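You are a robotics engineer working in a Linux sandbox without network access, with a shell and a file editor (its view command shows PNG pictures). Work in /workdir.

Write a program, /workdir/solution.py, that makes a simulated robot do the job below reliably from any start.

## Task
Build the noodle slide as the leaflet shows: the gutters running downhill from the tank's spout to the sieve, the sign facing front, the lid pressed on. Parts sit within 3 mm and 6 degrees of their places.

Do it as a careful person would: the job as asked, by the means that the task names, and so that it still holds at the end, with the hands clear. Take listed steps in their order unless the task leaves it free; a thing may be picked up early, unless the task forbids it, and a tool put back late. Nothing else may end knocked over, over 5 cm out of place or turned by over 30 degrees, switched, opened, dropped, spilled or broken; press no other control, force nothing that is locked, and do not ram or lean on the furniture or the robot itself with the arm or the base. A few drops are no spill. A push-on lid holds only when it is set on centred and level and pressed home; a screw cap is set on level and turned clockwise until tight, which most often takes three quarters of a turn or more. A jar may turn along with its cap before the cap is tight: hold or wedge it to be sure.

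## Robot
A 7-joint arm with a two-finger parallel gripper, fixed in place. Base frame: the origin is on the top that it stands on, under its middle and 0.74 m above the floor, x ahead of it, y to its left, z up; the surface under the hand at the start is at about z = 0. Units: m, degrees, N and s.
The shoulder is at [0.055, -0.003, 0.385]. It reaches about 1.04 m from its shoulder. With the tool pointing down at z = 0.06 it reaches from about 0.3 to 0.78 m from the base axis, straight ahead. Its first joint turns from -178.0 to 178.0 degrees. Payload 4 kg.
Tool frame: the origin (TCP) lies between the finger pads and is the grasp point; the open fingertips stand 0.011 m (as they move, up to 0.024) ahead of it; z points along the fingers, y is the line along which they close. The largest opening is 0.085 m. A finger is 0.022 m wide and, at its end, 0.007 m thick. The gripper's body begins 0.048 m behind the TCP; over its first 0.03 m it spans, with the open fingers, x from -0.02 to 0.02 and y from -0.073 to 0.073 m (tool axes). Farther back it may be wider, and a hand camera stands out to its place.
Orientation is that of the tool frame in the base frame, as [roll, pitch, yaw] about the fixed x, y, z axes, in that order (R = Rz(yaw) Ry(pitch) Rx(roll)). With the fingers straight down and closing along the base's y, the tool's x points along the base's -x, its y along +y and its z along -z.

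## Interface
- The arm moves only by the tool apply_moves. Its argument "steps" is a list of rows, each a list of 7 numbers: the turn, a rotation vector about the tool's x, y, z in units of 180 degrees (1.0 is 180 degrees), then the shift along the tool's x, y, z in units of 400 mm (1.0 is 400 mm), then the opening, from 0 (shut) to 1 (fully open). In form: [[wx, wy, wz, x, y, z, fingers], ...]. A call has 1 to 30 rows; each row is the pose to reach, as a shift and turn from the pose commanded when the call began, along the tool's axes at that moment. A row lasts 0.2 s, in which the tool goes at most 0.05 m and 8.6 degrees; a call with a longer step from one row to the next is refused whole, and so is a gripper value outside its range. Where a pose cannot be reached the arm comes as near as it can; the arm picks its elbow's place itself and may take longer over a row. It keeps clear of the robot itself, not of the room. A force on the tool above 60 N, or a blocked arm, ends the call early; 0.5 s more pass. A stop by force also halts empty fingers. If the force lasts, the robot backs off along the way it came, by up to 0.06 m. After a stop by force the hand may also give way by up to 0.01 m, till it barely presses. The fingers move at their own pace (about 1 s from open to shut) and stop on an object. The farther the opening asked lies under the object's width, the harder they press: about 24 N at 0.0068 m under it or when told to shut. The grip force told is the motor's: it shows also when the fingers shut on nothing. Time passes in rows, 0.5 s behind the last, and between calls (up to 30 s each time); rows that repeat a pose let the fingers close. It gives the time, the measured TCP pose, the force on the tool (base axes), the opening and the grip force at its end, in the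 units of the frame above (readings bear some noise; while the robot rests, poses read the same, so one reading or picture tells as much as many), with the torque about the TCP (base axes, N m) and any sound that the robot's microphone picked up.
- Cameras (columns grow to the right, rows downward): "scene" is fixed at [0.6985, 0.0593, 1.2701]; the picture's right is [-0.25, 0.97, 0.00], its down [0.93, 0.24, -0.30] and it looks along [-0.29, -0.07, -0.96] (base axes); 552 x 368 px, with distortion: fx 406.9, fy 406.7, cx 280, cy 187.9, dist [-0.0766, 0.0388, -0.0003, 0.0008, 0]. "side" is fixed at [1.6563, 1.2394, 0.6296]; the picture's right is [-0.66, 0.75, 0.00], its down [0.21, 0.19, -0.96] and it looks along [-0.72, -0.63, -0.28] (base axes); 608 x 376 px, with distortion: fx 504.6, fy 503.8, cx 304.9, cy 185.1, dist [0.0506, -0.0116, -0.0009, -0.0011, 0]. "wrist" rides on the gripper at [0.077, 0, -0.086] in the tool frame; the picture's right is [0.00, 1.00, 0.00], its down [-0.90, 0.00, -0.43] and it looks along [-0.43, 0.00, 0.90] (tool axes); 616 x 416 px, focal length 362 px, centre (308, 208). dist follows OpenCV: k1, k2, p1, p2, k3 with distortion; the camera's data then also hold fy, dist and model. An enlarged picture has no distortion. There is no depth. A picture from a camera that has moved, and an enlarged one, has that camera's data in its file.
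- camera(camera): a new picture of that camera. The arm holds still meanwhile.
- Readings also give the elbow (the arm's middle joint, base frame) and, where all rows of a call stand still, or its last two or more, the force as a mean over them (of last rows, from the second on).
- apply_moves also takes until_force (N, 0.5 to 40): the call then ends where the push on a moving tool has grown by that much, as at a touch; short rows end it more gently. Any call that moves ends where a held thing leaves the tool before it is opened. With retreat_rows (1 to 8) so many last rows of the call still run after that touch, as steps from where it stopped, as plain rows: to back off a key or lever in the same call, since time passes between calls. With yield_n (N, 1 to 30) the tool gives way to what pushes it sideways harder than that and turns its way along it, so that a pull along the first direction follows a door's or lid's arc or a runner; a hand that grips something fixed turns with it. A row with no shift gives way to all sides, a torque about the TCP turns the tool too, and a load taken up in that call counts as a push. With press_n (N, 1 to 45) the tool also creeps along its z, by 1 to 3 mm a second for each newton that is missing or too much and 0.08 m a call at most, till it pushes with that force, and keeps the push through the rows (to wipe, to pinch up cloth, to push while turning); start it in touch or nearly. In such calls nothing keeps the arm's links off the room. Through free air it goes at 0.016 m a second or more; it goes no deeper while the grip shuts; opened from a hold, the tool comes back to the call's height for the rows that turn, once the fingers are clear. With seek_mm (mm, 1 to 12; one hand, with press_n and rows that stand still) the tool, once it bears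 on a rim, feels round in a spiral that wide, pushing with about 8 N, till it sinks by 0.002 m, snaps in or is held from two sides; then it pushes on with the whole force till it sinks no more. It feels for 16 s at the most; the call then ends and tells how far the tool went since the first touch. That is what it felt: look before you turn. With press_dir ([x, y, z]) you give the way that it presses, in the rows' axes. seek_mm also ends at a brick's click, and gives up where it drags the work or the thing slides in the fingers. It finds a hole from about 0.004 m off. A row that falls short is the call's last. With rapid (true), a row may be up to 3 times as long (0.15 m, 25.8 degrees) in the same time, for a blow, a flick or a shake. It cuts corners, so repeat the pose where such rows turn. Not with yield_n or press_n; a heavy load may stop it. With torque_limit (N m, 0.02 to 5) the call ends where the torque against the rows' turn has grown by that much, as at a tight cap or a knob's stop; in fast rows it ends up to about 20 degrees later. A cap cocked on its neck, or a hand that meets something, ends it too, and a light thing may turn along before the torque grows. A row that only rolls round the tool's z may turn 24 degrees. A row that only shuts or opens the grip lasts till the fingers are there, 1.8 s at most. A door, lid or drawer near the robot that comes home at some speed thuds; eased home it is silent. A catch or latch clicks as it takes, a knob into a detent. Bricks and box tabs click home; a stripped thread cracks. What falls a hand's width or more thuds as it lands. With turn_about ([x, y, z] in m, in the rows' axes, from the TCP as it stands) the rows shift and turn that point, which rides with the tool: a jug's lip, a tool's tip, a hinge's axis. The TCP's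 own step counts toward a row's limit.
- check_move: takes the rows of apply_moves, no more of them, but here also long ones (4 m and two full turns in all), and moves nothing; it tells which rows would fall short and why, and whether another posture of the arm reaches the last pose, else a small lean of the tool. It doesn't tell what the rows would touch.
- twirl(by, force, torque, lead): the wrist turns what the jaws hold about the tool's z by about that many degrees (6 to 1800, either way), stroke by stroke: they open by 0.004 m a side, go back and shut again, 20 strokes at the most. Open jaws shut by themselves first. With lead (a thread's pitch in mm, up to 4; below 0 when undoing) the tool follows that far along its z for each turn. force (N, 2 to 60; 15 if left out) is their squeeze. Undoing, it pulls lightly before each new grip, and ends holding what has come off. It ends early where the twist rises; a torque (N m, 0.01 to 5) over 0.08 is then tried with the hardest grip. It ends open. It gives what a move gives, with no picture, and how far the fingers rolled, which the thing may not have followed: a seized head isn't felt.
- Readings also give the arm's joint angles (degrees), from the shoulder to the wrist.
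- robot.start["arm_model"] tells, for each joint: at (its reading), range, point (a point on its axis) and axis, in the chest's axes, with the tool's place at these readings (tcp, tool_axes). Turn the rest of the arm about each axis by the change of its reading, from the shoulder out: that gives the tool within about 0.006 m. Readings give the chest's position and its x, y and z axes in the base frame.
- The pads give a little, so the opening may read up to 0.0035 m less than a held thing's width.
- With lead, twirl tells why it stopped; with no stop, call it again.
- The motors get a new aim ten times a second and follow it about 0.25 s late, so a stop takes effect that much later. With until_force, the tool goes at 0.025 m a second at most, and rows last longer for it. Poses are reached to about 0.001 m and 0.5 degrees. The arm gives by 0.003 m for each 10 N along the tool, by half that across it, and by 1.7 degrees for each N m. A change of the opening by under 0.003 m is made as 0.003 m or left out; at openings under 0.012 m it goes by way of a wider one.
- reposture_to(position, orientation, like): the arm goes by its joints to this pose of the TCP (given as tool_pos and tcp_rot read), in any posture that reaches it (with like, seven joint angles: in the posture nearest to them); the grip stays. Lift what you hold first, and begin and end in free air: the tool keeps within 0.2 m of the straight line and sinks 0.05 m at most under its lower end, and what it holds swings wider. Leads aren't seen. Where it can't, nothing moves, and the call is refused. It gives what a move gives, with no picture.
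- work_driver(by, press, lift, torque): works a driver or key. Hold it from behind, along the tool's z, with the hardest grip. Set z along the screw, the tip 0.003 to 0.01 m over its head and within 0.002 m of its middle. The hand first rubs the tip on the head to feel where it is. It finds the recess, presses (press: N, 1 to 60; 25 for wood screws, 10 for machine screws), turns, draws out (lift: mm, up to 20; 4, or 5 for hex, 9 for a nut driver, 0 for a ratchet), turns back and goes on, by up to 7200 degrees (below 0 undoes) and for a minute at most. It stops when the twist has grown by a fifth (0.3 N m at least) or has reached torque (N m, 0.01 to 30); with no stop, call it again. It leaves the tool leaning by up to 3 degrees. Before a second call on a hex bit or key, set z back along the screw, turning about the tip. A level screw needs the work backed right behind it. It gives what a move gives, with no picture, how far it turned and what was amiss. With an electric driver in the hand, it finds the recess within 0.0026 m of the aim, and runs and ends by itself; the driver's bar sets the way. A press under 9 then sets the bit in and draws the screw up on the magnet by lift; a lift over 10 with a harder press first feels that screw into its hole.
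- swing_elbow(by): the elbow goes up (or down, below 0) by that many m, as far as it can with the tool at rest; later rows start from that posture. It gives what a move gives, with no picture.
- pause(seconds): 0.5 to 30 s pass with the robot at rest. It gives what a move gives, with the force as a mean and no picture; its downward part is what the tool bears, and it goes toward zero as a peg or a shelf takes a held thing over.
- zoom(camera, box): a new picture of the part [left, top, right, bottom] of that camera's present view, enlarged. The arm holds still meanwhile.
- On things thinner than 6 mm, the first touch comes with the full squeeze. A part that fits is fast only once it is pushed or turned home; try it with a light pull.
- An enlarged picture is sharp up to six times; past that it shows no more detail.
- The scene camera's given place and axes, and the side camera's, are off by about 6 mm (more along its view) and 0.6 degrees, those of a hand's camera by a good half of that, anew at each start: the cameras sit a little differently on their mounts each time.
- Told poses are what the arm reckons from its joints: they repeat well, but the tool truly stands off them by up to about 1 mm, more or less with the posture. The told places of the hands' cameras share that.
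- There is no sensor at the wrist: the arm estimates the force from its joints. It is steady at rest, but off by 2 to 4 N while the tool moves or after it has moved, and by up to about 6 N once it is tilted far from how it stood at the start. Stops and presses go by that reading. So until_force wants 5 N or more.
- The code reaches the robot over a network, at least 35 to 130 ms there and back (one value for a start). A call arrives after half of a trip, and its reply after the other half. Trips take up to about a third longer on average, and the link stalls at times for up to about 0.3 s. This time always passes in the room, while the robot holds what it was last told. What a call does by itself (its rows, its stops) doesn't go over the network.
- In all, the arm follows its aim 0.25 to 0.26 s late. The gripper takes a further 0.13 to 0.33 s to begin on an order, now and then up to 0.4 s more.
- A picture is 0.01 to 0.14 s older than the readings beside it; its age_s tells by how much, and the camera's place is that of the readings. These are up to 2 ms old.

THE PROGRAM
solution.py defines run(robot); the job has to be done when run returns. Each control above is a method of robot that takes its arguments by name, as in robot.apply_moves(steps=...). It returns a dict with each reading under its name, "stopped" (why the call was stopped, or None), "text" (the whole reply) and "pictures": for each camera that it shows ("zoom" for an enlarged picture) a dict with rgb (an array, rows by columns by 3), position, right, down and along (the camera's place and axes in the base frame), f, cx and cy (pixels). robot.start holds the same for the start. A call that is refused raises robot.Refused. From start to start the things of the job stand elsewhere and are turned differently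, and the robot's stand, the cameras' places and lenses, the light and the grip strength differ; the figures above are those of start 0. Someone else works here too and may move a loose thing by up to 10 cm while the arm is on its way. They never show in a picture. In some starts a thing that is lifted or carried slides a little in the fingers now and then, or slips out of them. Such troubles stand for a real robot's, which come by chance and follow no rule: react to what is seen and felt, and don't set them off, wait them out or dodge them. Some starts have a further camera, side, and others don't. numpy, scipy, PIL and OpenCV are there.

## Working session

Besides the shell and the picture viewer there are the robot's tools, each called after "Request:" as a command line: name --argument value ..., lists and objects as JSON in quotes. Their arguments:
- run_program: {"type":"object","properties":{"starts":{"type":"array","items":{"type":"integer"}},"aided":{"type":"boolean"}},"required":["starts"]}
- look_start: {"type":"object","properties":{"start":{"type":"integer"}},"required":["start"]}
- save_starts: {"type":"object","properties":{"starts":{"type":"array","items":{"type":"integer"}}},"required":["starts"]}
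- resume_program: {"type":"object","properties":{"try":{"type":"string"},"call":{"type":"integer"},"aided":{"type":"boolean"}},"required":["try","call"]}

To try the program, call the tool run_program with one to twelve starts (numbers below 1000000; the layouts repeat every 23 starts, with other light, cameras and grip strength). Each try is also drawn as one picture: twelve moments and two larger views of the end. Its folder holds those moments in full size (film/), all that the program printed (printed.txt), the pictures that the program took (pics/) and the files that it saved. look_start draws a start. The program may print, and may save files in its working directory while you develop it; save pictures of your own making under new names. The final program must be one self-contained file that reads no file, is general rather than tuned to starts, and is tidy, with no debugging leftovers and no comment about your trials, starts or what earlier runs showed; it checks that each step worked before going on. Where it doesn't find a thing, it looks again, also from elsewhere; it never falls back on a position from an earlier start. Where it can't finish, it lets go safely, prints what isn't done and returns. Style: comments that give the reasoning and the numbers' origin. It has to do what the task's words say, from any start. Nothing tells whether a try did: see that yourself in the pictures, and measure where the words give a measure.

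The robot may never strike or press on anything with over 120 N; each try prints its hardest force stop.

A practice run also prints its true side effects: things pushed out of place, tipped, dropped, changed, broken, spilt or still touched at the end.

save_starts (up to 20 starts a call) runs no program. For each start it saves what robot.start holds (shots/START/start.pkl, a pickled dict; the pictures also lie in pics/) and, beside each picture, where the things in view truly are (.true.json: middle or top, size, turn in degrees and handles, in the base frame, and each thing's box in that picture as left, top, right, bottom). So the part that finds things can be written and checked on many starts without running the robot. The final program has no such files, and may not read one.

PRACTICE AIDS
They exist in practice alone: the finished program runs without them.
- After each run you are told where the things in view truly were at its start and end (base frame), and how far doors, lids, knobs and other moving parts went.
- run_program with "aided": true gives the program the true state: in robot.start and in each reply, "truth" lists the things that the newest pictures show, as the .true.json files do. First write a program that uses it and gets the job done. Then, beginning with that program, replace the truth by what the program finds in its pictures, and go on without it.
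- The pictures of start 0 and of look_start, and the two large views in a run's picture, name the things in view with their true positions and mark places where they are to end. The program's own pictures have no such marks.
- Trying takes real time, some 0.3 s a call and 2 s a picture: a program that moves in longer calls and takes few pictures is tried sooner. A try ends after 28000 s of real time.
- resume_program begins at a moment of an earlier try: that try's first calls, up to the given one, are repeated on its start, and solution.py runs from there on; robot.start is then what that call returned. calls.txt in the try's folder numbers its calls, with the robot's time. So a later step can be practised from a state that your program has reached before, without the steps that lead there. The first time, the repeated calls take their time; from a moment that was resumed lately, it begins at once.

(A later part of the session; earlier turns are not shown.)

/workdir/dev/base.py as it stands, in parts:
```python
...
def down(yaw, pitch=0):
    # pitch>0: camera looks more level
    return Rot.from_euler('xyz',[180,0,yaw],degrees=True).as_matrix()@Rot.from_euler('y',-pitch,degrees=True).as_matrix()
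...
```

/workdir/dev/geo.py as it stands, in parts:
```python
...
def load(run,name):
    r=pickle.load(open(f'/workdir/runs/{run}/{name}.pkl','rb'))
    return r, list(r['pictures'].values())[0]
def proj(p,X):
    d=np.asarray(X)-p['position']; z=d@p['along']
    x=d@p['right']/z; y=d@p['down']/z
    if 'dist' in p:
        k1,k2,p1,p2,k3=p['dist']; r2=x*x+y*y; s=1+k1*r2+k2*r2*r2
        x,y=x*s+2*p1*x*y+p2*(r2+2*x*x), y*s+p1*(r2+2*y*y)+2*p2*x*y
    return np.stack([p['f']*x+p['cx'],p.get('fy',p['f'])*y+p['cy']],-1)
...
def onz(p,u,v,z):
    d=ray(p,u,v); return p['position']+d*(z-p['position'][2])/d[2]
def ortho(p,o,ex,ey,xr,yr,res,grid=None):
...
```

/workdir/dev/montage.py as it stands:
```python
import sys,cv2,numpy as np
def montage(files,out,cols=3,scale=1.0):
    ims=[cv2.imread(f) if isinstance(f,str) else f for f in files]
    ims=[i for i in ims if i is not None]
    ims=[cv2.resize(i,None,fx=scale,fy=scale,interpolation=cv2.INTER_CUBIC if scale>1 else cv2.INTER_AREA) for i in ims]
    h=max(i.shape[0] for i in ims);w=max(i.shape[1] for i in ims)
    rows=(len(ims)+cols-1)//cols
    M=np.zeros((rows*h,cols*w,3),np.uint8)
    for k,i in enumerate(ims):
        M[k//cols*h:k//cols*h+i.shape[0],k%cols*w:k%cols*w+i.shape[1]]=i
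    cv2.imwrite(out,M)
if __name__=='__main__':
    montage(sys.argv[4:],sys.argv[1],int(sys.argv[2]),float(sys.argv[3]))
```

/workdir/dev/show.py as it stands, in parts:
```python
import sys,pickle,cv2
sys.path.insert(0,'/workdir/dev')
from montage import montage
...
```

View /workdir/view/a.png

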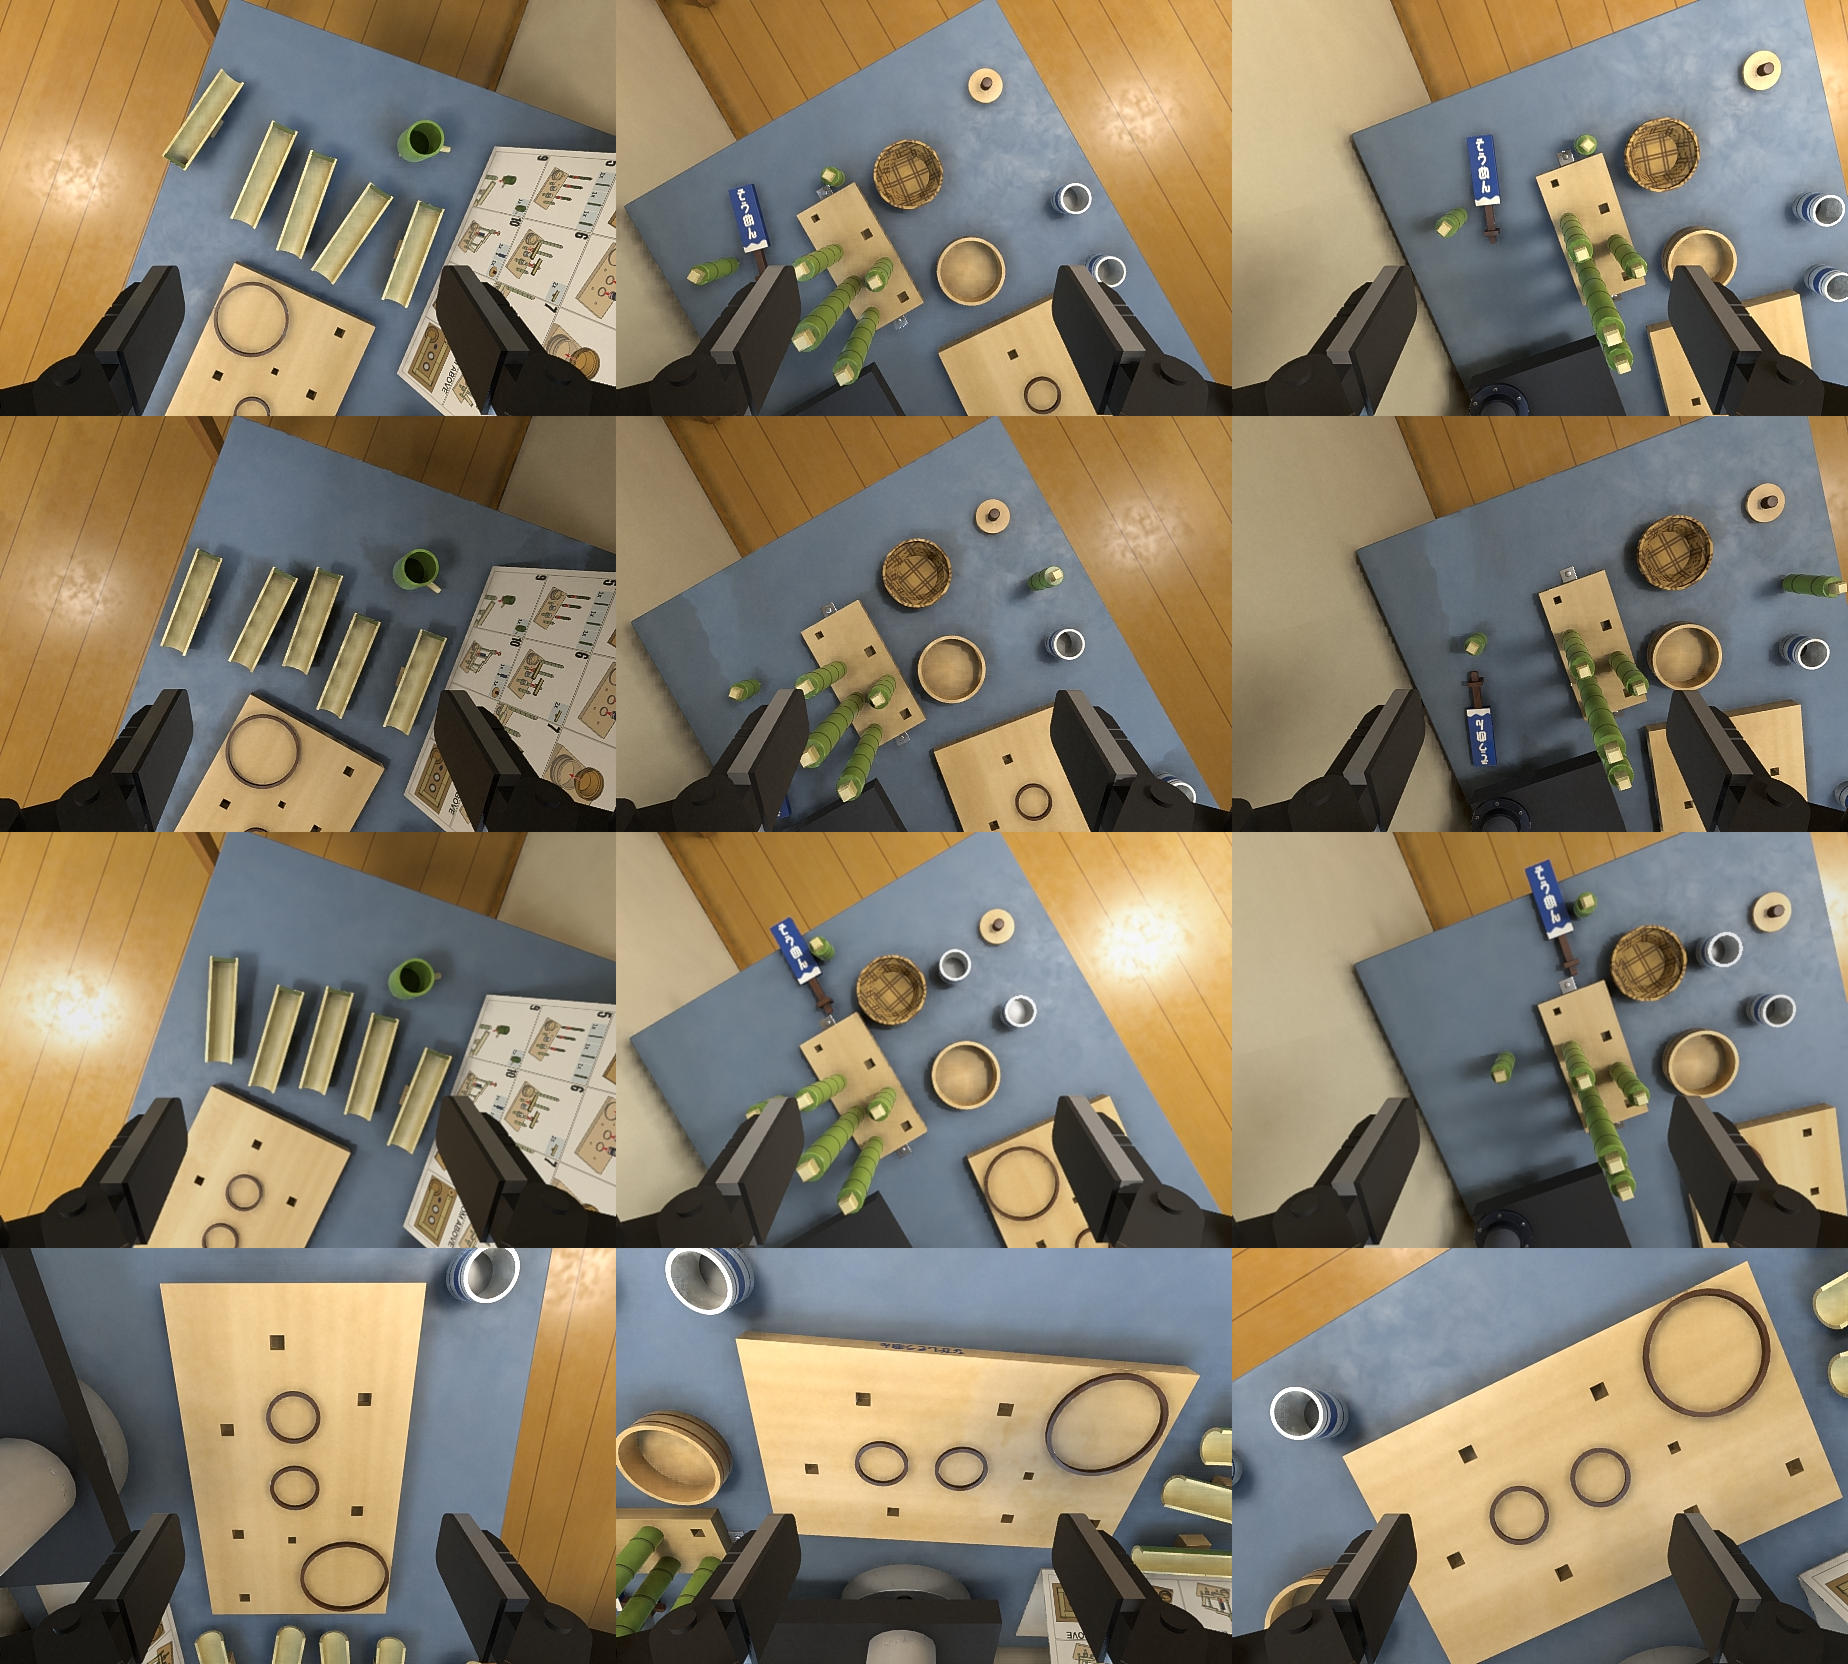

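View /workdir/view/b.png

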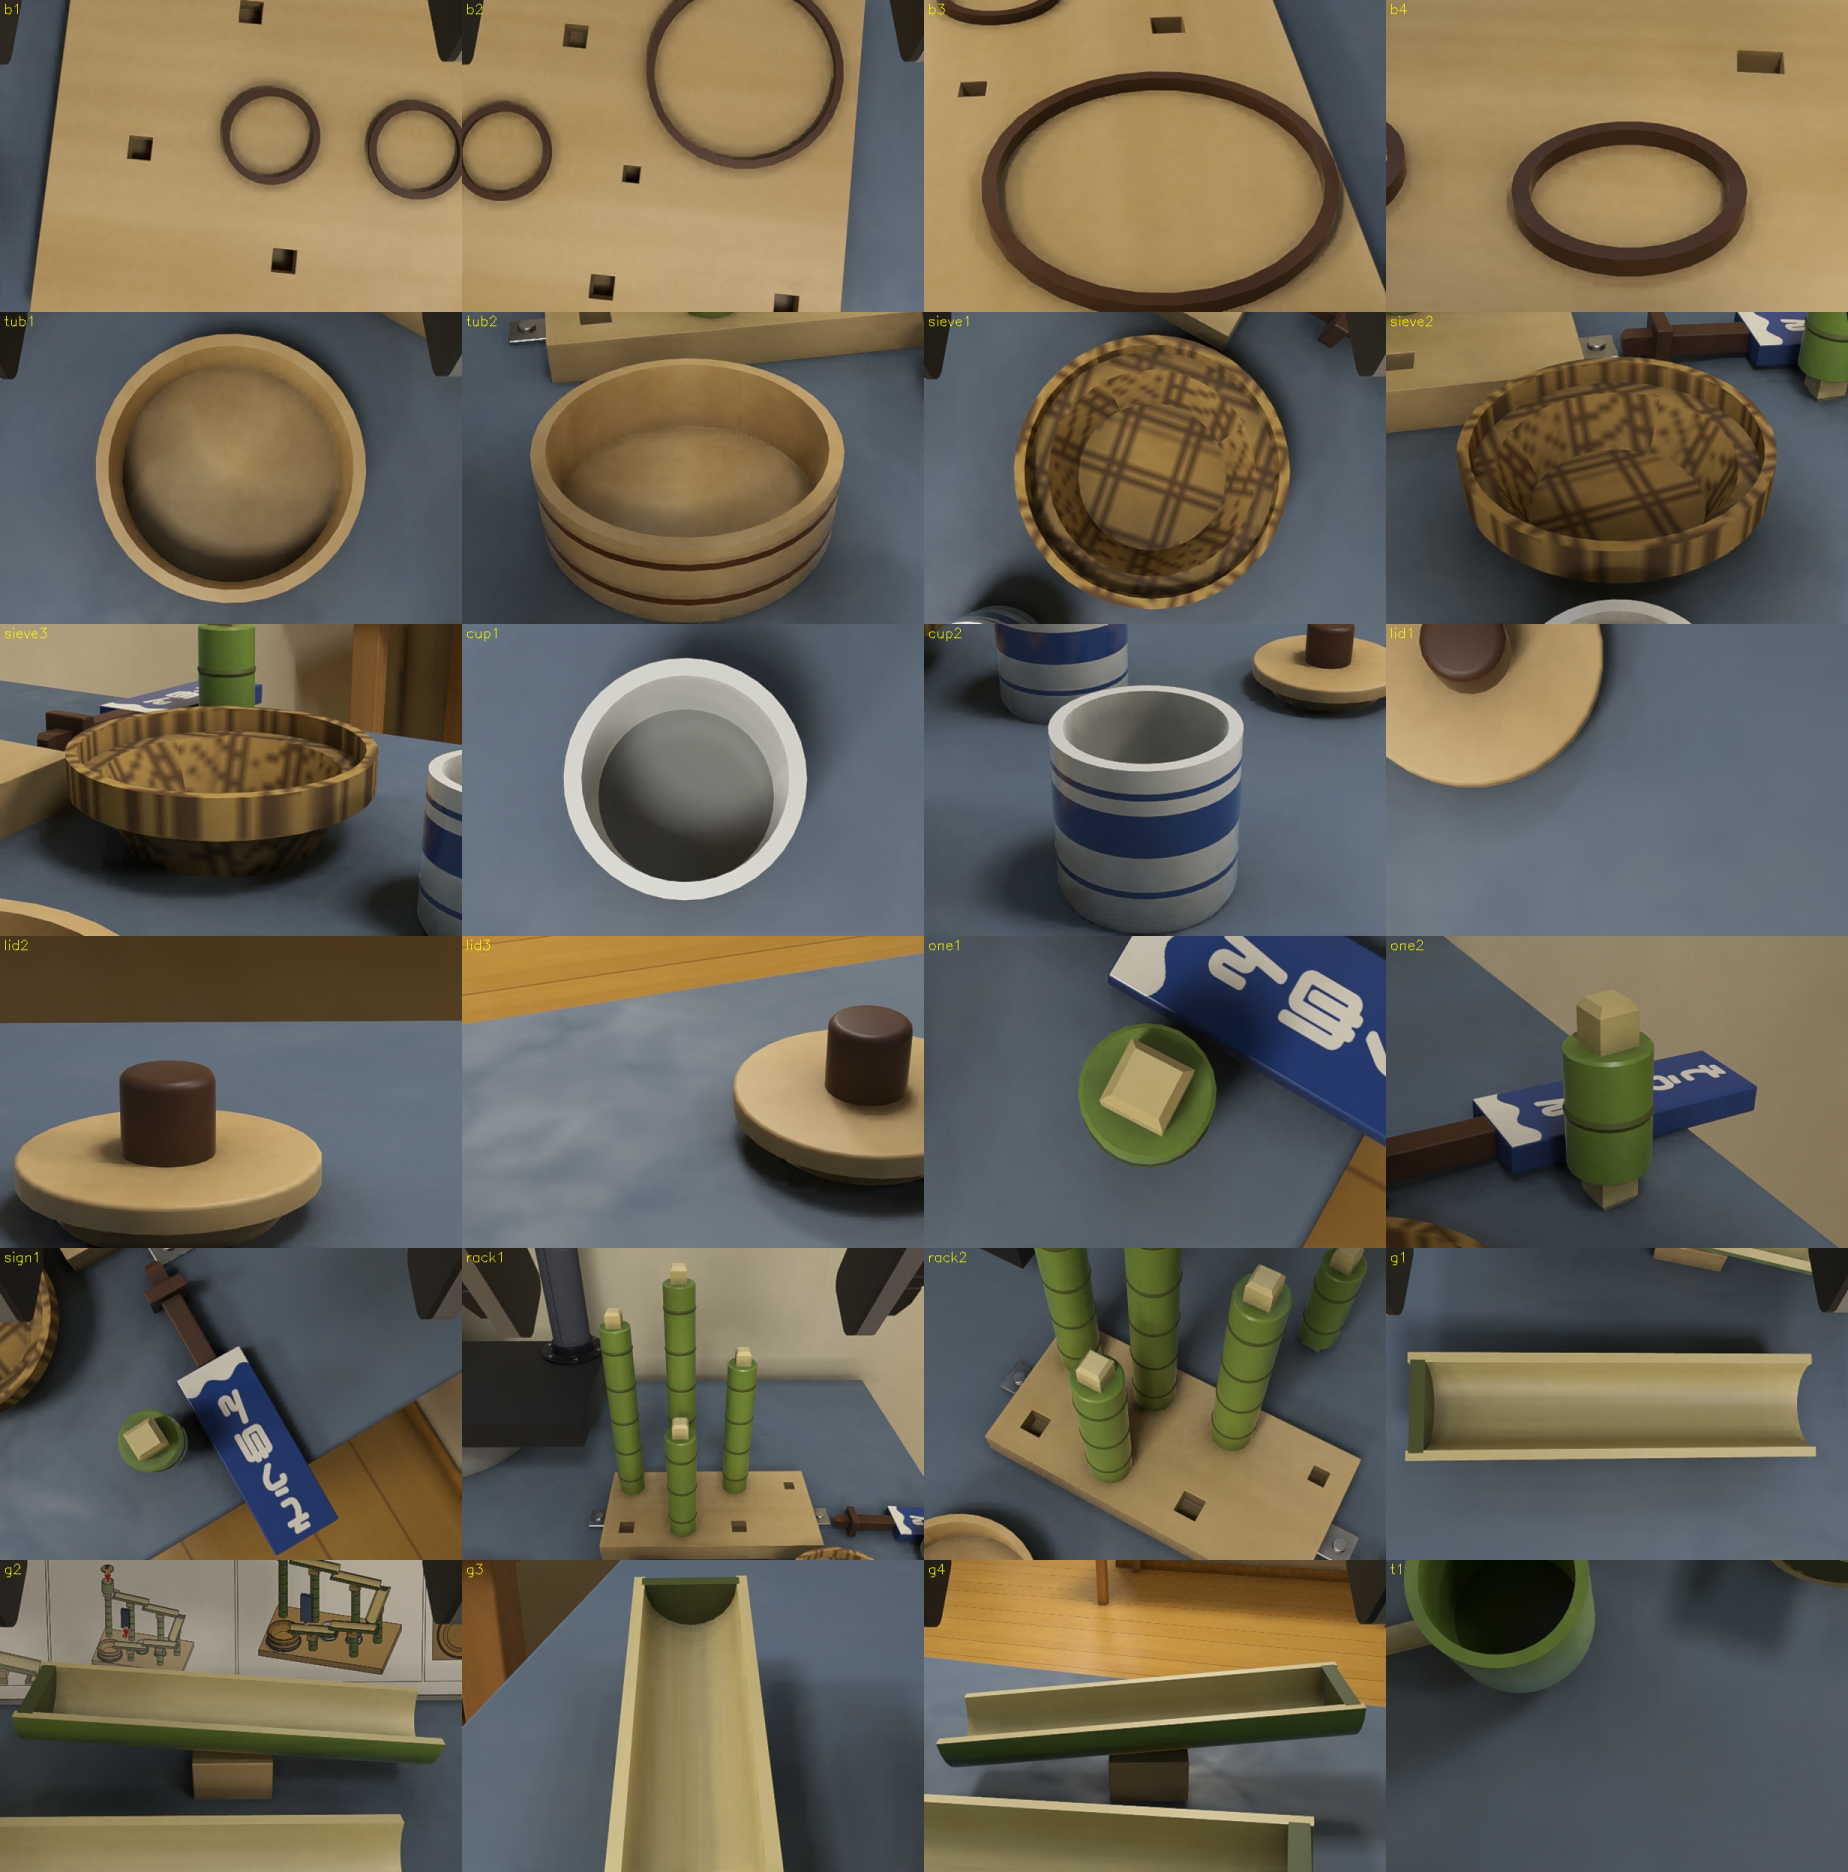

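```bash
cd /workdir; rm view/*; python3 - <<'E'
import sys; sys.path.insert(0,'dev')
from geo import *; from montage import montage; from base import rot_of,down
ims=[]
for n in ('hand10a','hand6a','hand3a','hand10b','hand6b','hand3b'):
    r,p=load('008_start3',n); R=down(-49 if n[-1]=='a' else 41)
    ex=R[:,1] if abs(R[:,1]@p['right'])>0.7 else R[:,0]
    im=ortho(p,[0.5,0.1,0.2993],ex,-R[:,2],(-0.12,0.12),(-0.04,0.26),0.0006,0.02); ims.append(im); print(n,ex@p['right'])
montage(ims,'view/hand.png',3,1)
r,p=load('008_start3','mid'); a=np.radians(-96)
im=ortho(p,[0.363,-0.06,0.032],[np.cos(a),np.sin(a),0],[-np.sin(a),np.cos(a),0],(-0.24,0.24),(-0.14,0.14),0.0005,0.02)
cv2.imwrite('view/board.png',im)
E
```

```text
hand10a -0.962666954567052
hand6a -0.962666954567052
hand3a -0.962666954567052
hand10b 0.962666954567052
hand6b 0.962666954567052
hand3b 0.962666954567052
```

View /workdir/view/hand.png

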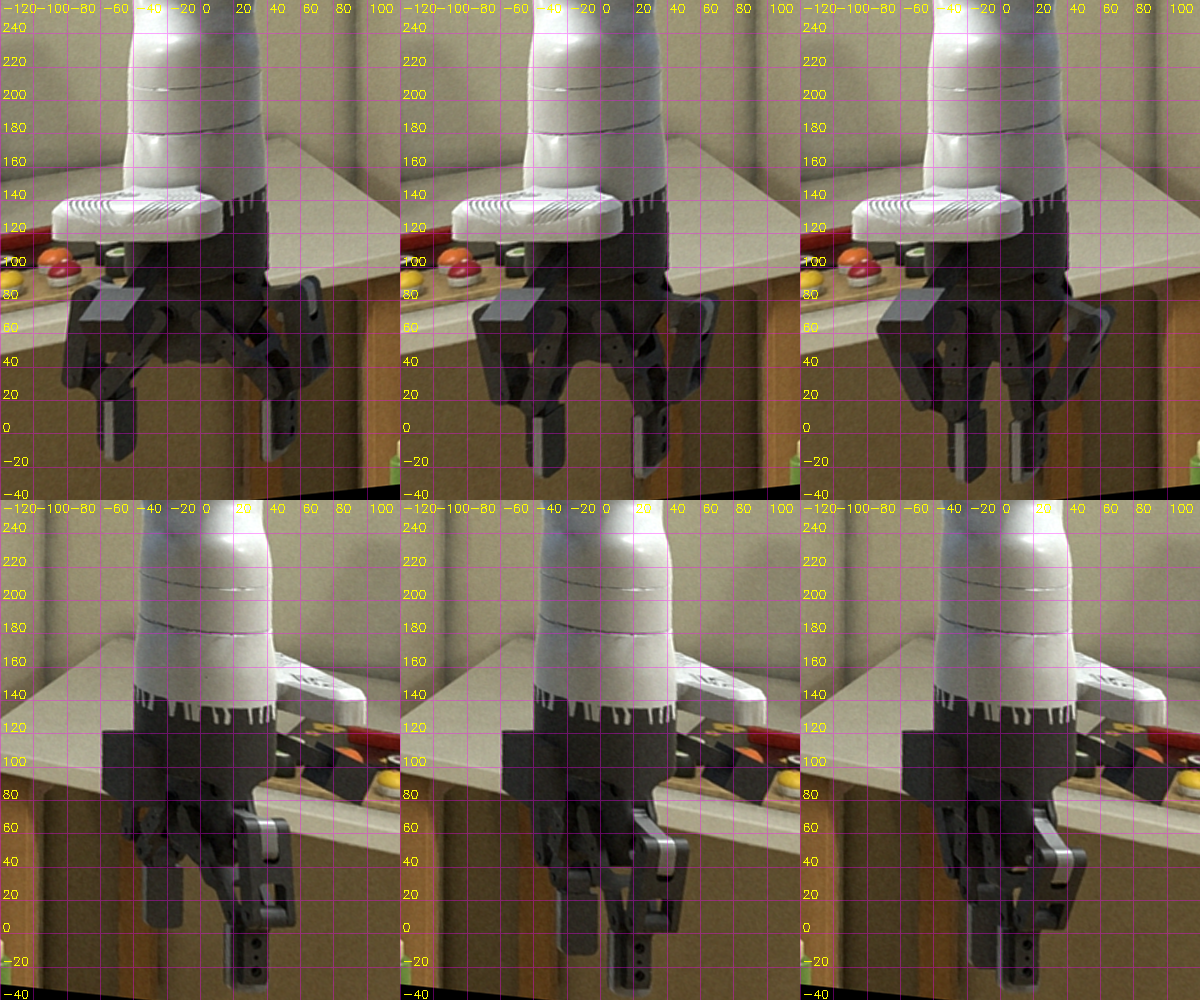

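View /workdir/view/board.png

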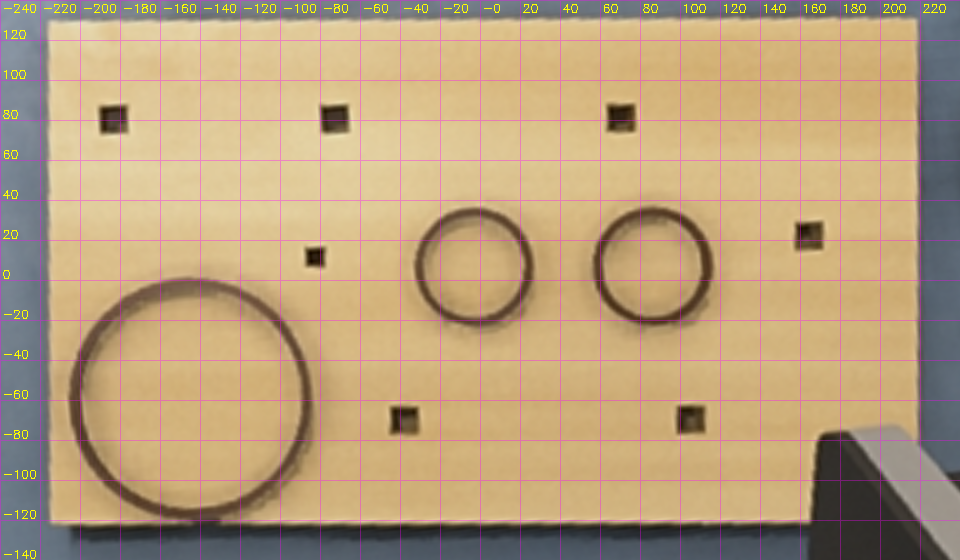

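```bash
mkdir -p /workdir/src; cd /workdir; cat > dev/metro.py <<'E'
"""Metrology: parametric meshes fitted to pictures."""
import sys; sys.path.insert(0,'/workdir/dev')
import numpy as np, cv2, pickle
from scipy.spatial.transform import Rotation as Rot
from scipy.optimize import least_squares
from geo import load
np.set_printoptions(precision=3,suppress=True,linewidth=160)
TABLE,WOOD,CREAM,GREEN,BROWN,WHITE,BLUE,WEAVE,HOLE,DARK=range(10)
def pose(p=(0,0,0),R=np.eye(3)):
    T=np.eye(4);T[:3,:3]=R;T[:3,3]=p;return T
def twist(v): return pose(v[:3],Rot.from_rotvec(v[3:]).as_matrix())
def Rz(a): return Rot.from_euler('z',a,degrees=True).as_matrix()
def Ry(a): return Rot.from_euler('y',a,degrees=True).as_matrix()
def Rx(a): return Rot.from_euler('x',a,degrees=True).as_matrix()
def app(T,X): return X@T[:3,:3].T+T[:3,3]
class Mesh:
    def __init__(s): s.V=[];s.F=[];s.C=[];s.n=0
    def sweep(s,rings,cols,T=None):
        rings=np.array(rings,float); m,k,_=rings.shape
        V=rings.reshape(-1,3)
        s.V.append(V if T is None else app(T,V))
        i,j=np.meshgrid(np.arange(m-1),np.arange(k),indexing='ij')
        s.F.append(s.n+np.stack([i*k+j,i*k+(j+1)%k,(i+1)*k+(j+1)%k,(i+1)*k+j],-1).reshape(-1,4))
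        c=np.array(cols); c=c[:,None] if c.ndim==1 else c
        s.C.append(np.broadcast_to(c,(m-1,k)).ravel()); s.n+=m*k; return s
    def lathe(s,prof,cols,T=None,k=32):
        a=np.arange(k)*2*np.pi/k; g=2/(1+np.cos(np.pi/k))
        return s.sweep([np.stack([g*r*np.cos(a),g*r*np.sin(a),np.full(k,z)],1) for r,z in prof],cols,T)
    def prism(s,prof,cols,T=None):
        return s.sweep([[(a,b,z),(-a,b,z),(-a,-b,z),(a,-b,z)] for a,b,z in prof],cols,T)
    def box(s,a,b,z0,z1,col,T=None): return s.prism([(0,0,z0),(a,b,z0),(a,b,z1),(0,0,z1)],col,T)
    def done(s,topo=True):
        s.V=np.concatenate(s.V)/1000
        if not topo: return s
        s.F=np.concatenate(s.F);s.C=np.concatenate(s.C)
        Q=s.V[s.F]; N=np.cross(Q[:,2]-Q[:,0],Q[:,3]-Q[:,1]); s.N=N/np.maximum(np.linalg.norm(N,axis=1),1e-15)[:,None]
        d={}
        for f,q in enumerate(s.F):
            for a,b in zip(q,np.roll(q,-1)): d.setdefault((min(a,b),max(a,b)),[]).append(f)
        E=[(a,b,f[0],f[-1]) for (a,b),f in d.items() if np.linalg.norm(s.V[a]-s.V[b])>1e-4]
        s.E=np.array(E); f,g=s.E[:,2],s.E[:,3]
        s.sharp=((s.N[f]*s.N[g]).sum(1)<0.9)|(s.C[f]!=s.C[g])|(f==g)
        return s
def cast(D,Q,N):
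    front=(N*Q[:,0]).sum(1)<0; idx=np.nonzero(front)[0]; Q=Q[front];N=N[front]
    ok=np.ones((len(D),len(Q)),bool)
    for i in range(4): ok&=D@np.cross(Q[:,i],Q[:,(i+1)%4]).T<=1e-14
    with np.errstate(all='ignore'): t=(N*Q[:,0]).sum(1)/(D@N.T)
    t=np.where(ok&(t>0),t,np.inf); j=t.argmin(1)
    return t[np.arange(len(D)),j],idx[j]
class View:
    def __init__(s,p):
        s.rgb=p['rgb']; s.img=cv2.GaussianBlur(np.sqrt(p['rgb'].astype(np.float32))*16,(0,0),0.7); s.f=p['f'];s.c=np.array([p['cx'],p['cy']])
        R=np.stack([p['right'],p['down'],p['along']],1); u,_,v=np.linalg.svd(R); s.T0=pose(p['position'],u@v); s.T=s.T0
    def px(s,X): return X[...,:2]/X[...,2:]*s.f+s.c
    def at(s,im,uv): uv=(uv-0.5).astype(np.float32); return cv2.remap(im,uv[...,0],uv[...,1],cv2.INTER_LINEAR,borderMode=cv2.BORDER_REPLICATE)
def samples(m,T,v,step=5):
    M=np.linalg.inv(v.T)@T; V=app(M,m.V); N=m.N@M[:3,:3].T; Q=V[m.F]
    fr=(N*Q.mean(1)).sum(1)<0; a,b=fr[m.E[:,2]],fr[m.E[:,3]]
    E=m.E[(a!=b)|(a&m.sharp)]; E=E[(V[E[:,0],2]>0.02)&(V[E[:,1],2]>0.02)]
    L=np.linalg.norm(v.px(V[E[:,0]])-v.px(V[E[:,1]]),axis=1); cum=np.r_[0,np.cumsum(L)]
    s=np.arange(step/2,cum[-1],step); e=np.searchsorted(cum,s)-1; t=(s-cum[e])/L[e]
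    i,j=E[e,0],E[e,1]; X=V[i]*(1-t[:,None])+V[j]*t[:,None]; uv=v.px(X)
    d=v.px(V[j])-v.px(V[i]); d/=np.linalg.norm(d,axis=1)[:,None]; n=np.stack([d[:,1],-d[:,0]],1)
    h,w=v.rgb.shape[:2]; ok=(uv[:,0]>4)&(uv[:,0]<w-4)&(uv[:,1]>4)&(uv[:,1]<h-4)
    i,j,t,X,uv,n=[x[ok] for x in (i,j,t,X,uv,n)]
    if not len(i): return i,j,t,uv,n
    r=np.linalg.norm(X,axis=1); th,_=cast(X/r[:,None],Q,N); ok=th>r-0.0004
    return [x[ok] for x in (i,j,t,uv,n)]
def search(v,uv,n,R):
    s=np.arange(-R-1,R+1.01,0.5); tan=np.stack([-n[:,1],n[:,0]],1)
    P=sum(v.at(v.img,uv[:,None]+n[:,None]*s[None,:,None]+k*tan[:,None]) for k in (-1.5,0,1.5))/3
    G=np.linalg.norm(P[:,2:]-P[:,:-2],axis=2); s=s[1:-1]
    pk=(G[:,1:-1]>=G[:,:-2])&(G[:,1:-1]>=G[:,2:])
    S=np.minimum(G[:,1:-1],25)*pk*np.exp(-0.5*(s[1:-1]/(0.5*R))**2); k=S.argmax(1)+1; r=np.arange(len(k))
    a,b,c=G[r,k-1],G[r,k],G[r,k+1]; off=s[k]+0.25*(a-c)/np.minimum(a-2*b+c,-1e-6)
    return uv+n*off[:,None],np.clip((b-3)/10,0,1)*(S.max(1)>0)
def fit(build,dims,free,objs,cal,fitcal=False,Rs=(12,8,5,3,2,2),slack=0.0004,dof=None,verbose=True):
    """objs: list of [T, views, kwargs]; planar pose each, unless dof is given."""
    dims=dict(dims); dof=dof or [0,1,5]
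    for R in Rs:
        obs=[]; vs=[]
        for o,(T,views,kw) in enumerate(objs):
            m=build(dims,**kw).done()
            for v in views:
                if v not in vs: vs.append(v)
                if not hasattr(v,'d'): v.d=np.zeros(3)
                v.T=pose(v.d)@v.T0@twist(cal); i,j,t,uv,n=samples(m,T,v)
                if len(i)==0: continue
                q,w=search(v,uv,n,R); obs.append((o,v,i,j,t[:,None],q,n,w))
        nf=len(free); nd=len(dof)
        def unpack(x):
            d=dict(dims); d.update({k:dims[k]+x[a] for a,k in enumerate(free)})
            Ts=[]
            for o,(T,_,_) in enumerate(objs):
                w=np.zeros(6); w[dof]=x[nf+nd*o:nf+nd*o+nd]; w=w*[1e-3,1e-3,1e-3,.01,.01,.01]; Ts.append(pose(T[:3,3]+w[:3],Rot.from_rotvec(w[3:]).as_matrix()@T[:3,:3]))
            k=nf+nd*len(objs); c=cal+(x[k:k+6]*[1e-3,1e-3,1e-3,.003,.003,.003] if fitcal else 0)
            return d,Ts,c,x[k+6:].reshape(-1,3)*1e-3
        def res(x):
            d,Ts,c,dv=unpack(x); Vs=[build(d,**kw).done(False).V for _,_,kw in objs]; out=[]
            for o,v,i,j,t,q,n,w in obs:
                X=app(np.linalg.inv(pose(v.d+dv[vs.index(v)])@v.T0@twist(c))@Ts[o],Vs[o][i]*(1-t)+Vs[o][j]*t)
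                out.append(((v.px(X)-q)*n).sum(1)*w)
            return np.concatenate(out),np.concatenate([x*0.3]+[(v.d+dv[a])/slack*1.5 for a,v in enumerate(vs)])
        x=np.zeros(nf+nd*len(objs)+6+3*len(vs))
        for it in range(3):
            r,p=res(x); W=1/(1+(r/(0.2*R))**2)**0.5; f0=np.r_[r*W,p]
            J=np.stack([(np.r_[(lambda z:np.r_[z[0]*W,z[1]])(res(x+e*1e-3))]-f0)/1e-3 for e in np.eye(len(x))],1)
            x=x-np.linalg.lstsq(J,f0,rcond=None)[0]
        dims,Ts,cal,dv=unpack(x)
        for a,v in enumerate(vs): v.d=v.d+dv[a]; v.T=pose(v.d)@v.T0@twist(cal)
        for o,T in zip(objs,Ts): o[0]=T
    if verbose:
        print('rms',np.median(np.abs(r)).round(2),{k:round(float(dims[k]),2) for k in free}); print(' view shifts mm',[np.round(v.d*1000,1).tolist() for v in vs])
        for T,_,_ in objs: print(' pose',T[:3,3]*1000,Rot.from_matrix(T[:3,:3]).as_euler('xyz',degrees=True))
    return dims,cal
def overlay(build,dims,objs,cal):
    ims={}
    for T,views,kw in objs:
        m=build(dims,**kw).done()
        for v in views:
            v.T=pose(getattr(v,'d',np.zeros(3)))@v.T0@twist(cal)
            im=ims.setdefault(id(v),v.rgb[:,:,::-1].copy())
            for u in samples(m,T,v,4)[3]: im[int(u[1]),int(u[0])]=(255,0,255); im[int(u[1]),int(u[0])-1]=(255,0,255)
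    return list(ims.values())
def V(run,name): return View(load(run,name)[1])
def at(x,y,z=0,yaw=0): return pose((x,y,z),Rz(yaw))
E
cat > dev/m_board.py <<'E'
from metro import *
from montage import montage
D=dict(a=220,b=127.5,h=26,s=7.3,ss=5.2,x6=-187,y6=77,x5=-75.4,y5=77,x4=70,y4=77,x3=165,y3=17.7,x2=105,y2=-75,x1=-40,y1=-75,xs=-85,ys=7,xa=-4.5,ya=2.5,xb=86,yb=2.5,xt=-147.5,yt=-65,ro=30,ri=25.5,Ro=61,Ri=56.5,rh=32)
def board(d):
    m=Mesh().box(d['a'],d['b'],0,d['h'],WOOD)
    for k in '123456s':
        s=d['ss' if k=='s' else 's']; m.prism([(s,s,d['h']+.01),(0,0,d['h']+.01)],HOLE,pose((d['x'+k],d['y'+k],0)))
    for k,o,i in (('a','ro','ri'),('b','ro','ri'),('t','Ro','Ri')):
        m.lathe([(d[o],d['h']),(d[o],d['rh']),(d[i],d['rh']),(d[i],d['h'])],BROWN,pose((d['x'+k],d['y'+k],0)))
    return m
if __name__=='__main__':
    vs=[V('008_start3',n) for n in 'c1 c2 c3 c5 c6 mid'.split()]
    objs=[[at(0.363,-0.06,0,-96),vs,{}]]
    d,cal=fit(board,D,[],objs,np.zeros(6),True,Rs=(10,8,5,3,2))
    vs+=[V('008_start3',n) for n in 'b1 b2 b3 b4'.split()]
    d,cal=fit(board,d,list(D),objs,cal,True,Rs=(6,4,3,2,2,1.5))
    print(cal[:3]*1000,np.degrees(cal[3:])); pickle.dump(cal,open('/workdir/dev/cal3.pkl','wb'))
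    montage([overlay(board,d,objs,cal)[i] for i in (1,7,8,9)],'/workdir/view/fit_board.png',2,1)
E
cd dev; time python3 m_board.py
```

```text
rms 0.35 {}
 view shifts mm [[-0.1, 0.0, -0.1], [-0.2, -0.2, 0.0], [-0.1, -0.1, -0.0], [-0.0, 0.1, 0.2], [0.2, 0.1, 0.0], [0.2, 0.1, -0.0]]
 pose [363.692 -60.519   0.   ] [  0.    0.  -96.3]
rms 0.17 {'a': 219.46, 'b': 127.26, 'h': 24.97, 's': 7.19, 'ss': 5.18, 'x6': -186.6, 'y6': 77.25, 'x5': -74.93, 'y5': 77.3, 'x4': 69.62, 'y4': 77.4, 'x3': 164.69, 'y3': 17.46, 'x2': 104.86, 'y2': -75.21, 'x1': -40.07, 'y1': -75.55, 'xs': -84.86, 'ys': 7.38, 'xa': -5.04, 'ya': 2.43, 'xb': 84.76, 'yb': 2.47, 'xt': -147.72, 'yt': -63.61, 'ro': 29.81, 'ri': 25.41, 'Ro': 60.84, 'Ri': 55.99, 'rh': 30.37}
 view shifts mm [[0.1, 0.1, -0.1], [0.0, -0.2, -0.2], [0.1, -0.1, -0.1], [0.1, 0.1, 0.1], [0.3, -0.1, 0.2], [0.1, -0.1, -0.1], [-0.4, 0.1, 0.2], [-0.2, -0.0, 0.1], [-0.1, 0.4, -0.4], [-0.1, -0.2, 0.0]]
 pose [363.726 -60.813   0.   ] [  0.      0.    -96.228]
[-0.85   0.7    0.119] [-0.237 -0.107  0.39 ]
real	0m3.995s
user	0m6.875s
sys	0m0.251s
```

View /workdir/view/fit_board.png

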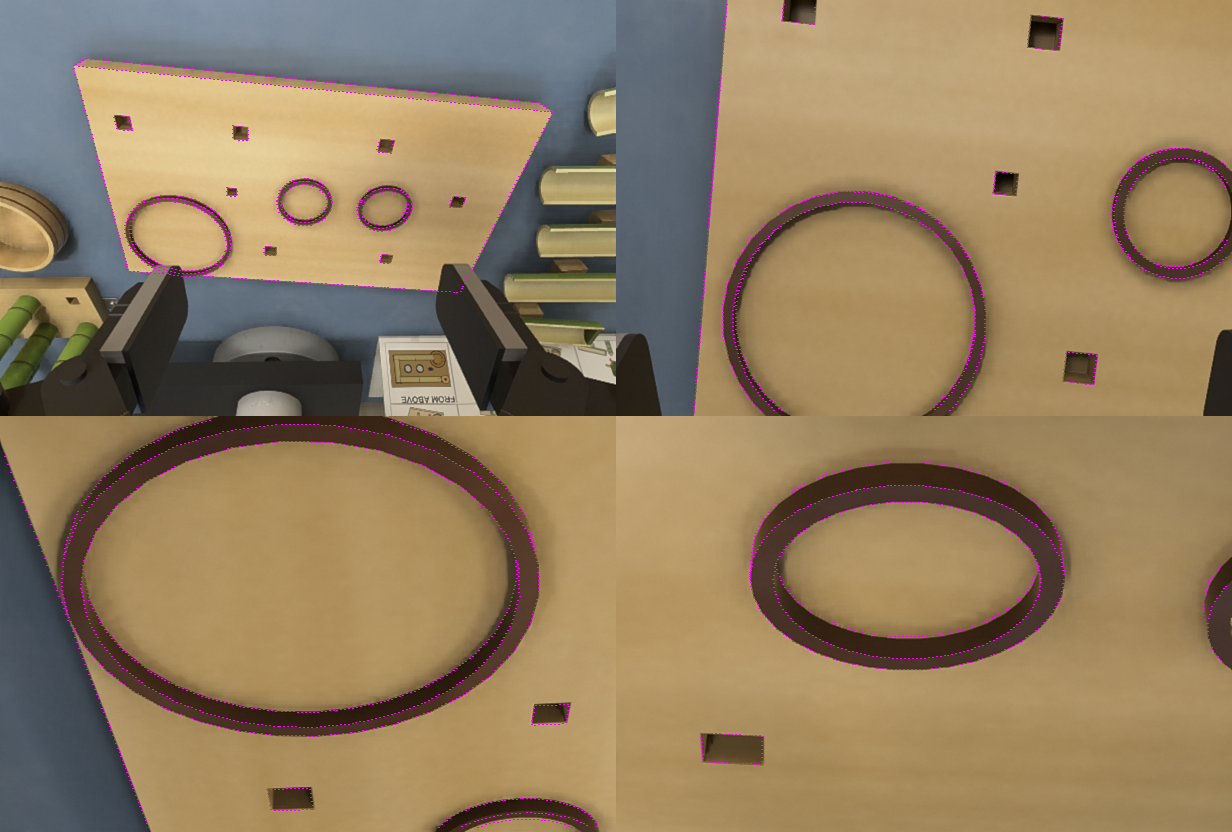

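```bash
cd /workdir/dev; cat > m_parts.py <<'E'
from metro import *
from montage import montage
import m_board
def pole(d,n=1):
    L=35+40*n; s,c,ch,r,t=d['s'],d['c'],d['ch'],d['r'],d['t']
    m=Mesh().prism([(0,0,0),(c,c,0),(s,s,ch),(s,s,d['tb'])],CREAM).prism([(s,s,L-t),(s,s,L-ch+d['dl']),(c,c,L+d['dl']),(0,0,L+d['dl'])],CREAM)
    prof=[(0,d['tb']),(r,d['tb'])];cols=[GREEN]
    for k in range(n):
        z=d['z0']+d['dz']*k; prof+=[(r,z-d['w']),(r+.5,z-d['w']+.01),(r+.5,z+d['w']-.01),(r,z+d['w'])]; cols+=[GREEN,DARK,DARK,DARK]
    prof+=[(r,L-t),(0,L-t)]; cols+=[GREEN,GREEN]
    return m.lathe(prof,cols)
POLE=dict(s=6.9,c=5,ch=3,r=14,t=15,tb=15,z0=37.5,dz=40,w=1.2,dl=0)
def gutter(d):
    T=pose((d['x0'],0,d['z0']),Ry(d['sl'])); L,ro,ri=d['L'],d['ro'],d['ri']
    A=np.linspace(0,np.pi,13)
    ring=lambda a:[(x,r*np.cos(a),-r*np.sin(a)) for x,r in ((-L,ri),(L,ri),(L,ro),(-L,ro))]
    cap=lambda a:[np.mean(ring(a),0)]*4
    rings=[cap(0)]+[ring(a) for a in A]+[cap(np.pi)]
    cols=[[CREAM]*4]+[[CREAM,CREAM,GREEN,CREAM]]*12+[[CREAM]*4]
    m=Mesh().sweep(rings[::-1],cols[::-1],T)
    half=lambda x,r:[(x,r*np.cos(a),-r*np.sin(a)+d['wz']) for a in A[::-1]]
    x0,x1=-L+d['w0'],-L+d['w1']
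    m.sweep([[(x0,0,-8)]*13,half(x0,d['wr']),half(x1,d['wr']),[(x1,0,-8)]*13],[GREEN]*3,T)
    return m.box(d['bx'],d['by'],0,d['bz'],WOOD)
GUT=dict(x0=0,z0=40,sl=5.5,L=85,ro=22,ri=18,w0=0.5,w1=6,wr=19,wz=0.1,bx=18,by=15,bz=17)
def cup(d):
    r=d['r']; return Mesh().lathe([(0,0),(r,0),(r,d['a']),(r,d['b']),(r,d['h']),(d['ri'],d['h']),(d['ri'],d['f']),(0,d['f'])],[WHITE,WHITE,BLUE,WHITE,WHITE,WHITE,WHITE])
CUP=dict(r=24,a=22,b=34,h=48,ri=20.5,f=5)
def tub(d):
    r=d['r']; return Mesh().lathe([(0,0),(r,0),(r,d['a']-1),(r,d['a']+1),(r,d['b']-1),(r,d['b']+1),(r,d['h']),(d['ri'],d['h']),(d['ri'],d['f']),(0,d['f'])],[WOOD,WOOD,BROWN,WOOD,BROWN,WOOD,WOOD,WOOD,WOOD])
TUB=dict(r=54.5,a=10,b=26,h=36,ri=49.5,f=5)
def sieve(d):
    return Mesh().lathe([(0,0),(d['r0'],0),(d['r1'],d['z1']),(d['r'],d['z1']),(d['r'],d['h']),(d['ri'],d['h']),(d['ri'],d['z2']),(d['r2'],d['z2']),(d['r3'],d['f']),(0,d['f'])],[WEAVE]*9)
SIEVE=dict(r0=34,r1=46,z1=22,r=55.5,h=36,ri=51.5,z2=26,r2=43,r3=32,f=3)
if __name__=='__main__':
    run='008_start3'; cal=pickle.load(open('cal3.pkl','rb'))
    vs=[V(run,n) for n in 'c1 c2 c3 c5 c6 mid'.split()]; D=dict(m_board.D,h=25.5,rh=31,yt=-63.7)
    objs=[[at(0.3637,-0.0608,0,-96.2),vs,{}]]
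    d,cal=fit(m_board.board,D,[],objs,cal,True,Rs=(3,2),verbose=False)
    vs+=[V(run,n) for n in 'b1 b2 b3 b4'.split()]
    d,cal=fit(m_board.board,d,[k for k in D if k not in 'ab'],objs,cal,True,Rs=(4,3,2,2,1.5)); print(cal[:3]*1000,np.degrees(cal[3:])); pickle.dump(cal,open('cal3.pkl','wb'))
    ims=[]
    def go(b,D,objs,free=None,Rs=(20,12,8,5,3,2)):
        print(b.__name__); d,_=fit(b,D,[],objs,cal,Rs=(20,12,8),verbose=False)
        d,_=fit(b,d,free or list(D),objs,cal,Rs=Rs); ims.extend(overlay(b,d,objs,cal))
    go(pole,POLE,[[at(.231,.588,0,-88),[V(run,n) for n in ('one1','one2','sign1')],{}]],'s c ch r t tb z0 w dl'.split(),(10,8,5,3,2))
    r=[V(run,n) for n in ('rack1','rack2')]
    go(pole,dict(POLE,z0=35),[[at(.2,.33,.007,0),r,dict(n=3)],[at(.14,.39,.007,0),r,dict(n=4)],[at(.14,.27,.007,0),r,dict(n=5)]],'r t tb z0 dz dl'.split(),(8,5,3,2))
    go(gutter,GUT,[[at(.488,-.416,0,105),[V(run,n) for n in ('g1','g3','g4')],{}],[at(.14,-.385,0,90),[V(run,'g2')],{}]])
    go(cup,CUP,[[at(.453,.341),[V(run,n) for n in ('cup1','cup2')],{}]])
    go(tub,TUB,[[at(.328,.295),[V(run,n) for n in ('tub1','tub2')],{}]],Rs=(10,8,5,3,2))
    go(sieve,SIEVE,[[at(.294,.475),[V(run,n) for n in ('sieve1','sieve2','sieve3')],{}]],Rs=(10,8,5,3,2))
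    montage(ims,'/workdir/view/fit_parts.png',4,0.75)
E
time python3 m_parts.py; python3 - <<'E'
from geo import *
r,p=load('007_start3','right'); print(onz(p,413,978-832,0.075), onz(p,437,962-832,0.02))
r,p=load('007_start3','left'); print(onz(p,997-616,926-832,0.01)); print([onz(p,u-616,v-832,0.01) for u,v in ((782,922),(827,1010))])
E
```

```text
rms 0.17 {'h': 24.94, 's': 7.21, 'ss': 5.21, 'x6': -187.04, 'y6': 77.45, 'x5': -75.11, 'y5': 77.51, 'x4': 69.77, 'y4': 77.6, 'x3': 165.07, 'y3': 17.47, 'x2': 105.08, 'y2': -75.38, 'x1': -40.14, 'y1': -75.72, 'xs': -85.09, 'ys': 7.43, 'xa': -5.09, 'ya': 2.46, 'xb': 84.95, 'yb': 2.47, 'xt': -148.08, 'yt': -63.72, 'ro': 29.89, 'ri': 25.49, 'Ro': 60.97, 'Ri': 56.12, 'rh': 30.37}
 view shifts mm [[0.1, 0.1, -0.1], [0.0, -0.2, -0.2], [0.1, -0.1, -0.1], [0.2, 0.0, 0.1], [0.4, -0.1, 0.1], [0.1, -0.0, -0.0], [-0.4, -0.2, 0.2], [-0.2, 0.2, 0.1], [-0.2, 0.5, -0.5], [-0.2, -0.2, 0.0]]
 pose [363.734 -60.852   0.   ] [  0.      0.    -96.235]
[-0.905  0.636 -0.746] [-0.241 -0.102  0.403]
pole
rms 0.21 {'s': 7.03, 'c': 5.23, 'ch': 2.94, 'r': 14.44, 't': 16.2, 'tb': 15.87, 'z0': 36.51, 'w': 0.47, 'dl': -0.27}
 view shifts mm [[0.0, 0.0, -0.1], [-0.2, 0.2, 0.4], [0.2, -0.2, 0.1]]
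 pose [231.549 586.892   0.   ] [  0.      0.    -87.674]
pole
rms 0.33 {'r': 14.43, 't': 17.0, 'tb': 15.27, 'z0': 37.24, 'dz': 39.73, 'dl': -0.83}
 view shifts mm [[-0.0, -0.0, 0.1], [-0.0, 0.0, -0.2]]
 pose [200.266 329.241   7.   ] [0.    0.    0.491]
 pose [140.147 389.201   7.   ] [0.    0.    0.038]
 pose [140.296 269.065   7.   ] [0.    0.    1.306]
gutter
rms 0.14 {'x0': -0.02, 'z0': 40.27, 'sl': 5.0, 'L': 84.92, 'ro': 22.1, 'ri': 17.91, 'w0': 1.01, 'w1': 7.04, 'wr': 18.93, 'wz': -0.01, 'bx': 16.89, 'by': 17.25, 'bz': 20.16}
 view shifts mm [[-0.1, -0.0, -0.2], [0.1, 0.0, 0.0], [0.0, -0.0, 0.6], [0.0, 0.0, -0.3]]
 pose [ 488.565 -415.06     0.   ] [  0.      0.    105.126]
 pose [ 141.494 -384.001    0.   ] [ 0.     0.    89.645]
cup
rms 0.18 {'r': 24.39, 'a': 22.61, 'b': 34.49, 'h': 48.74, 'ri': 20.78, 'f': 6.14}
 view shifts mm [[-0.2, -0.0, 0.2], [0.2, 0.0, -0.3]]
 pose [453.129 339.898   0.   ] [0.    0.    1.205]
tub
rms 0.23 {'r': 55.29, 'a': 9.76, 'b': 25.81, 'h': 33.95, 'ri': 50.11, 'f': 2.84}
 view shifts mm [[-0.5, 0.2, -0.1], [0.5, -0.2, -0.4]]
 pose [327.546 294.083   0.   ] [0.    0.    0.227]
sieve
rms 0.21 {'r0': 36.21, 'r1': 45.97, 'z1': 21.65, 'r': 55.82, 'h': 35.67, 'ri': 51.69, 'z2': 25.78, 'r2': 43.78, 'r3': 33.91, 'f': 3.68}
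 view shifts mm [[-0.1, -0.1, -0.2], [-0.1, -0.0, 0.1], [0.3, 0.1, 0.4]]
 pose [294.343 474.405   0.   ] [0.    0.    1.311]
[ 0.2244 -0.5634  0.075 ] [ 0.1841 -0.6157  0.02  ]
[0.5032 0.4836 0.01  ]
[array([0.1943, 0.6698, 0.01  ]), array([0.1855, 0.5046, 0.01  ])]
real	0m5.771s
user	0m11.157s
sys	0m0.140s
```

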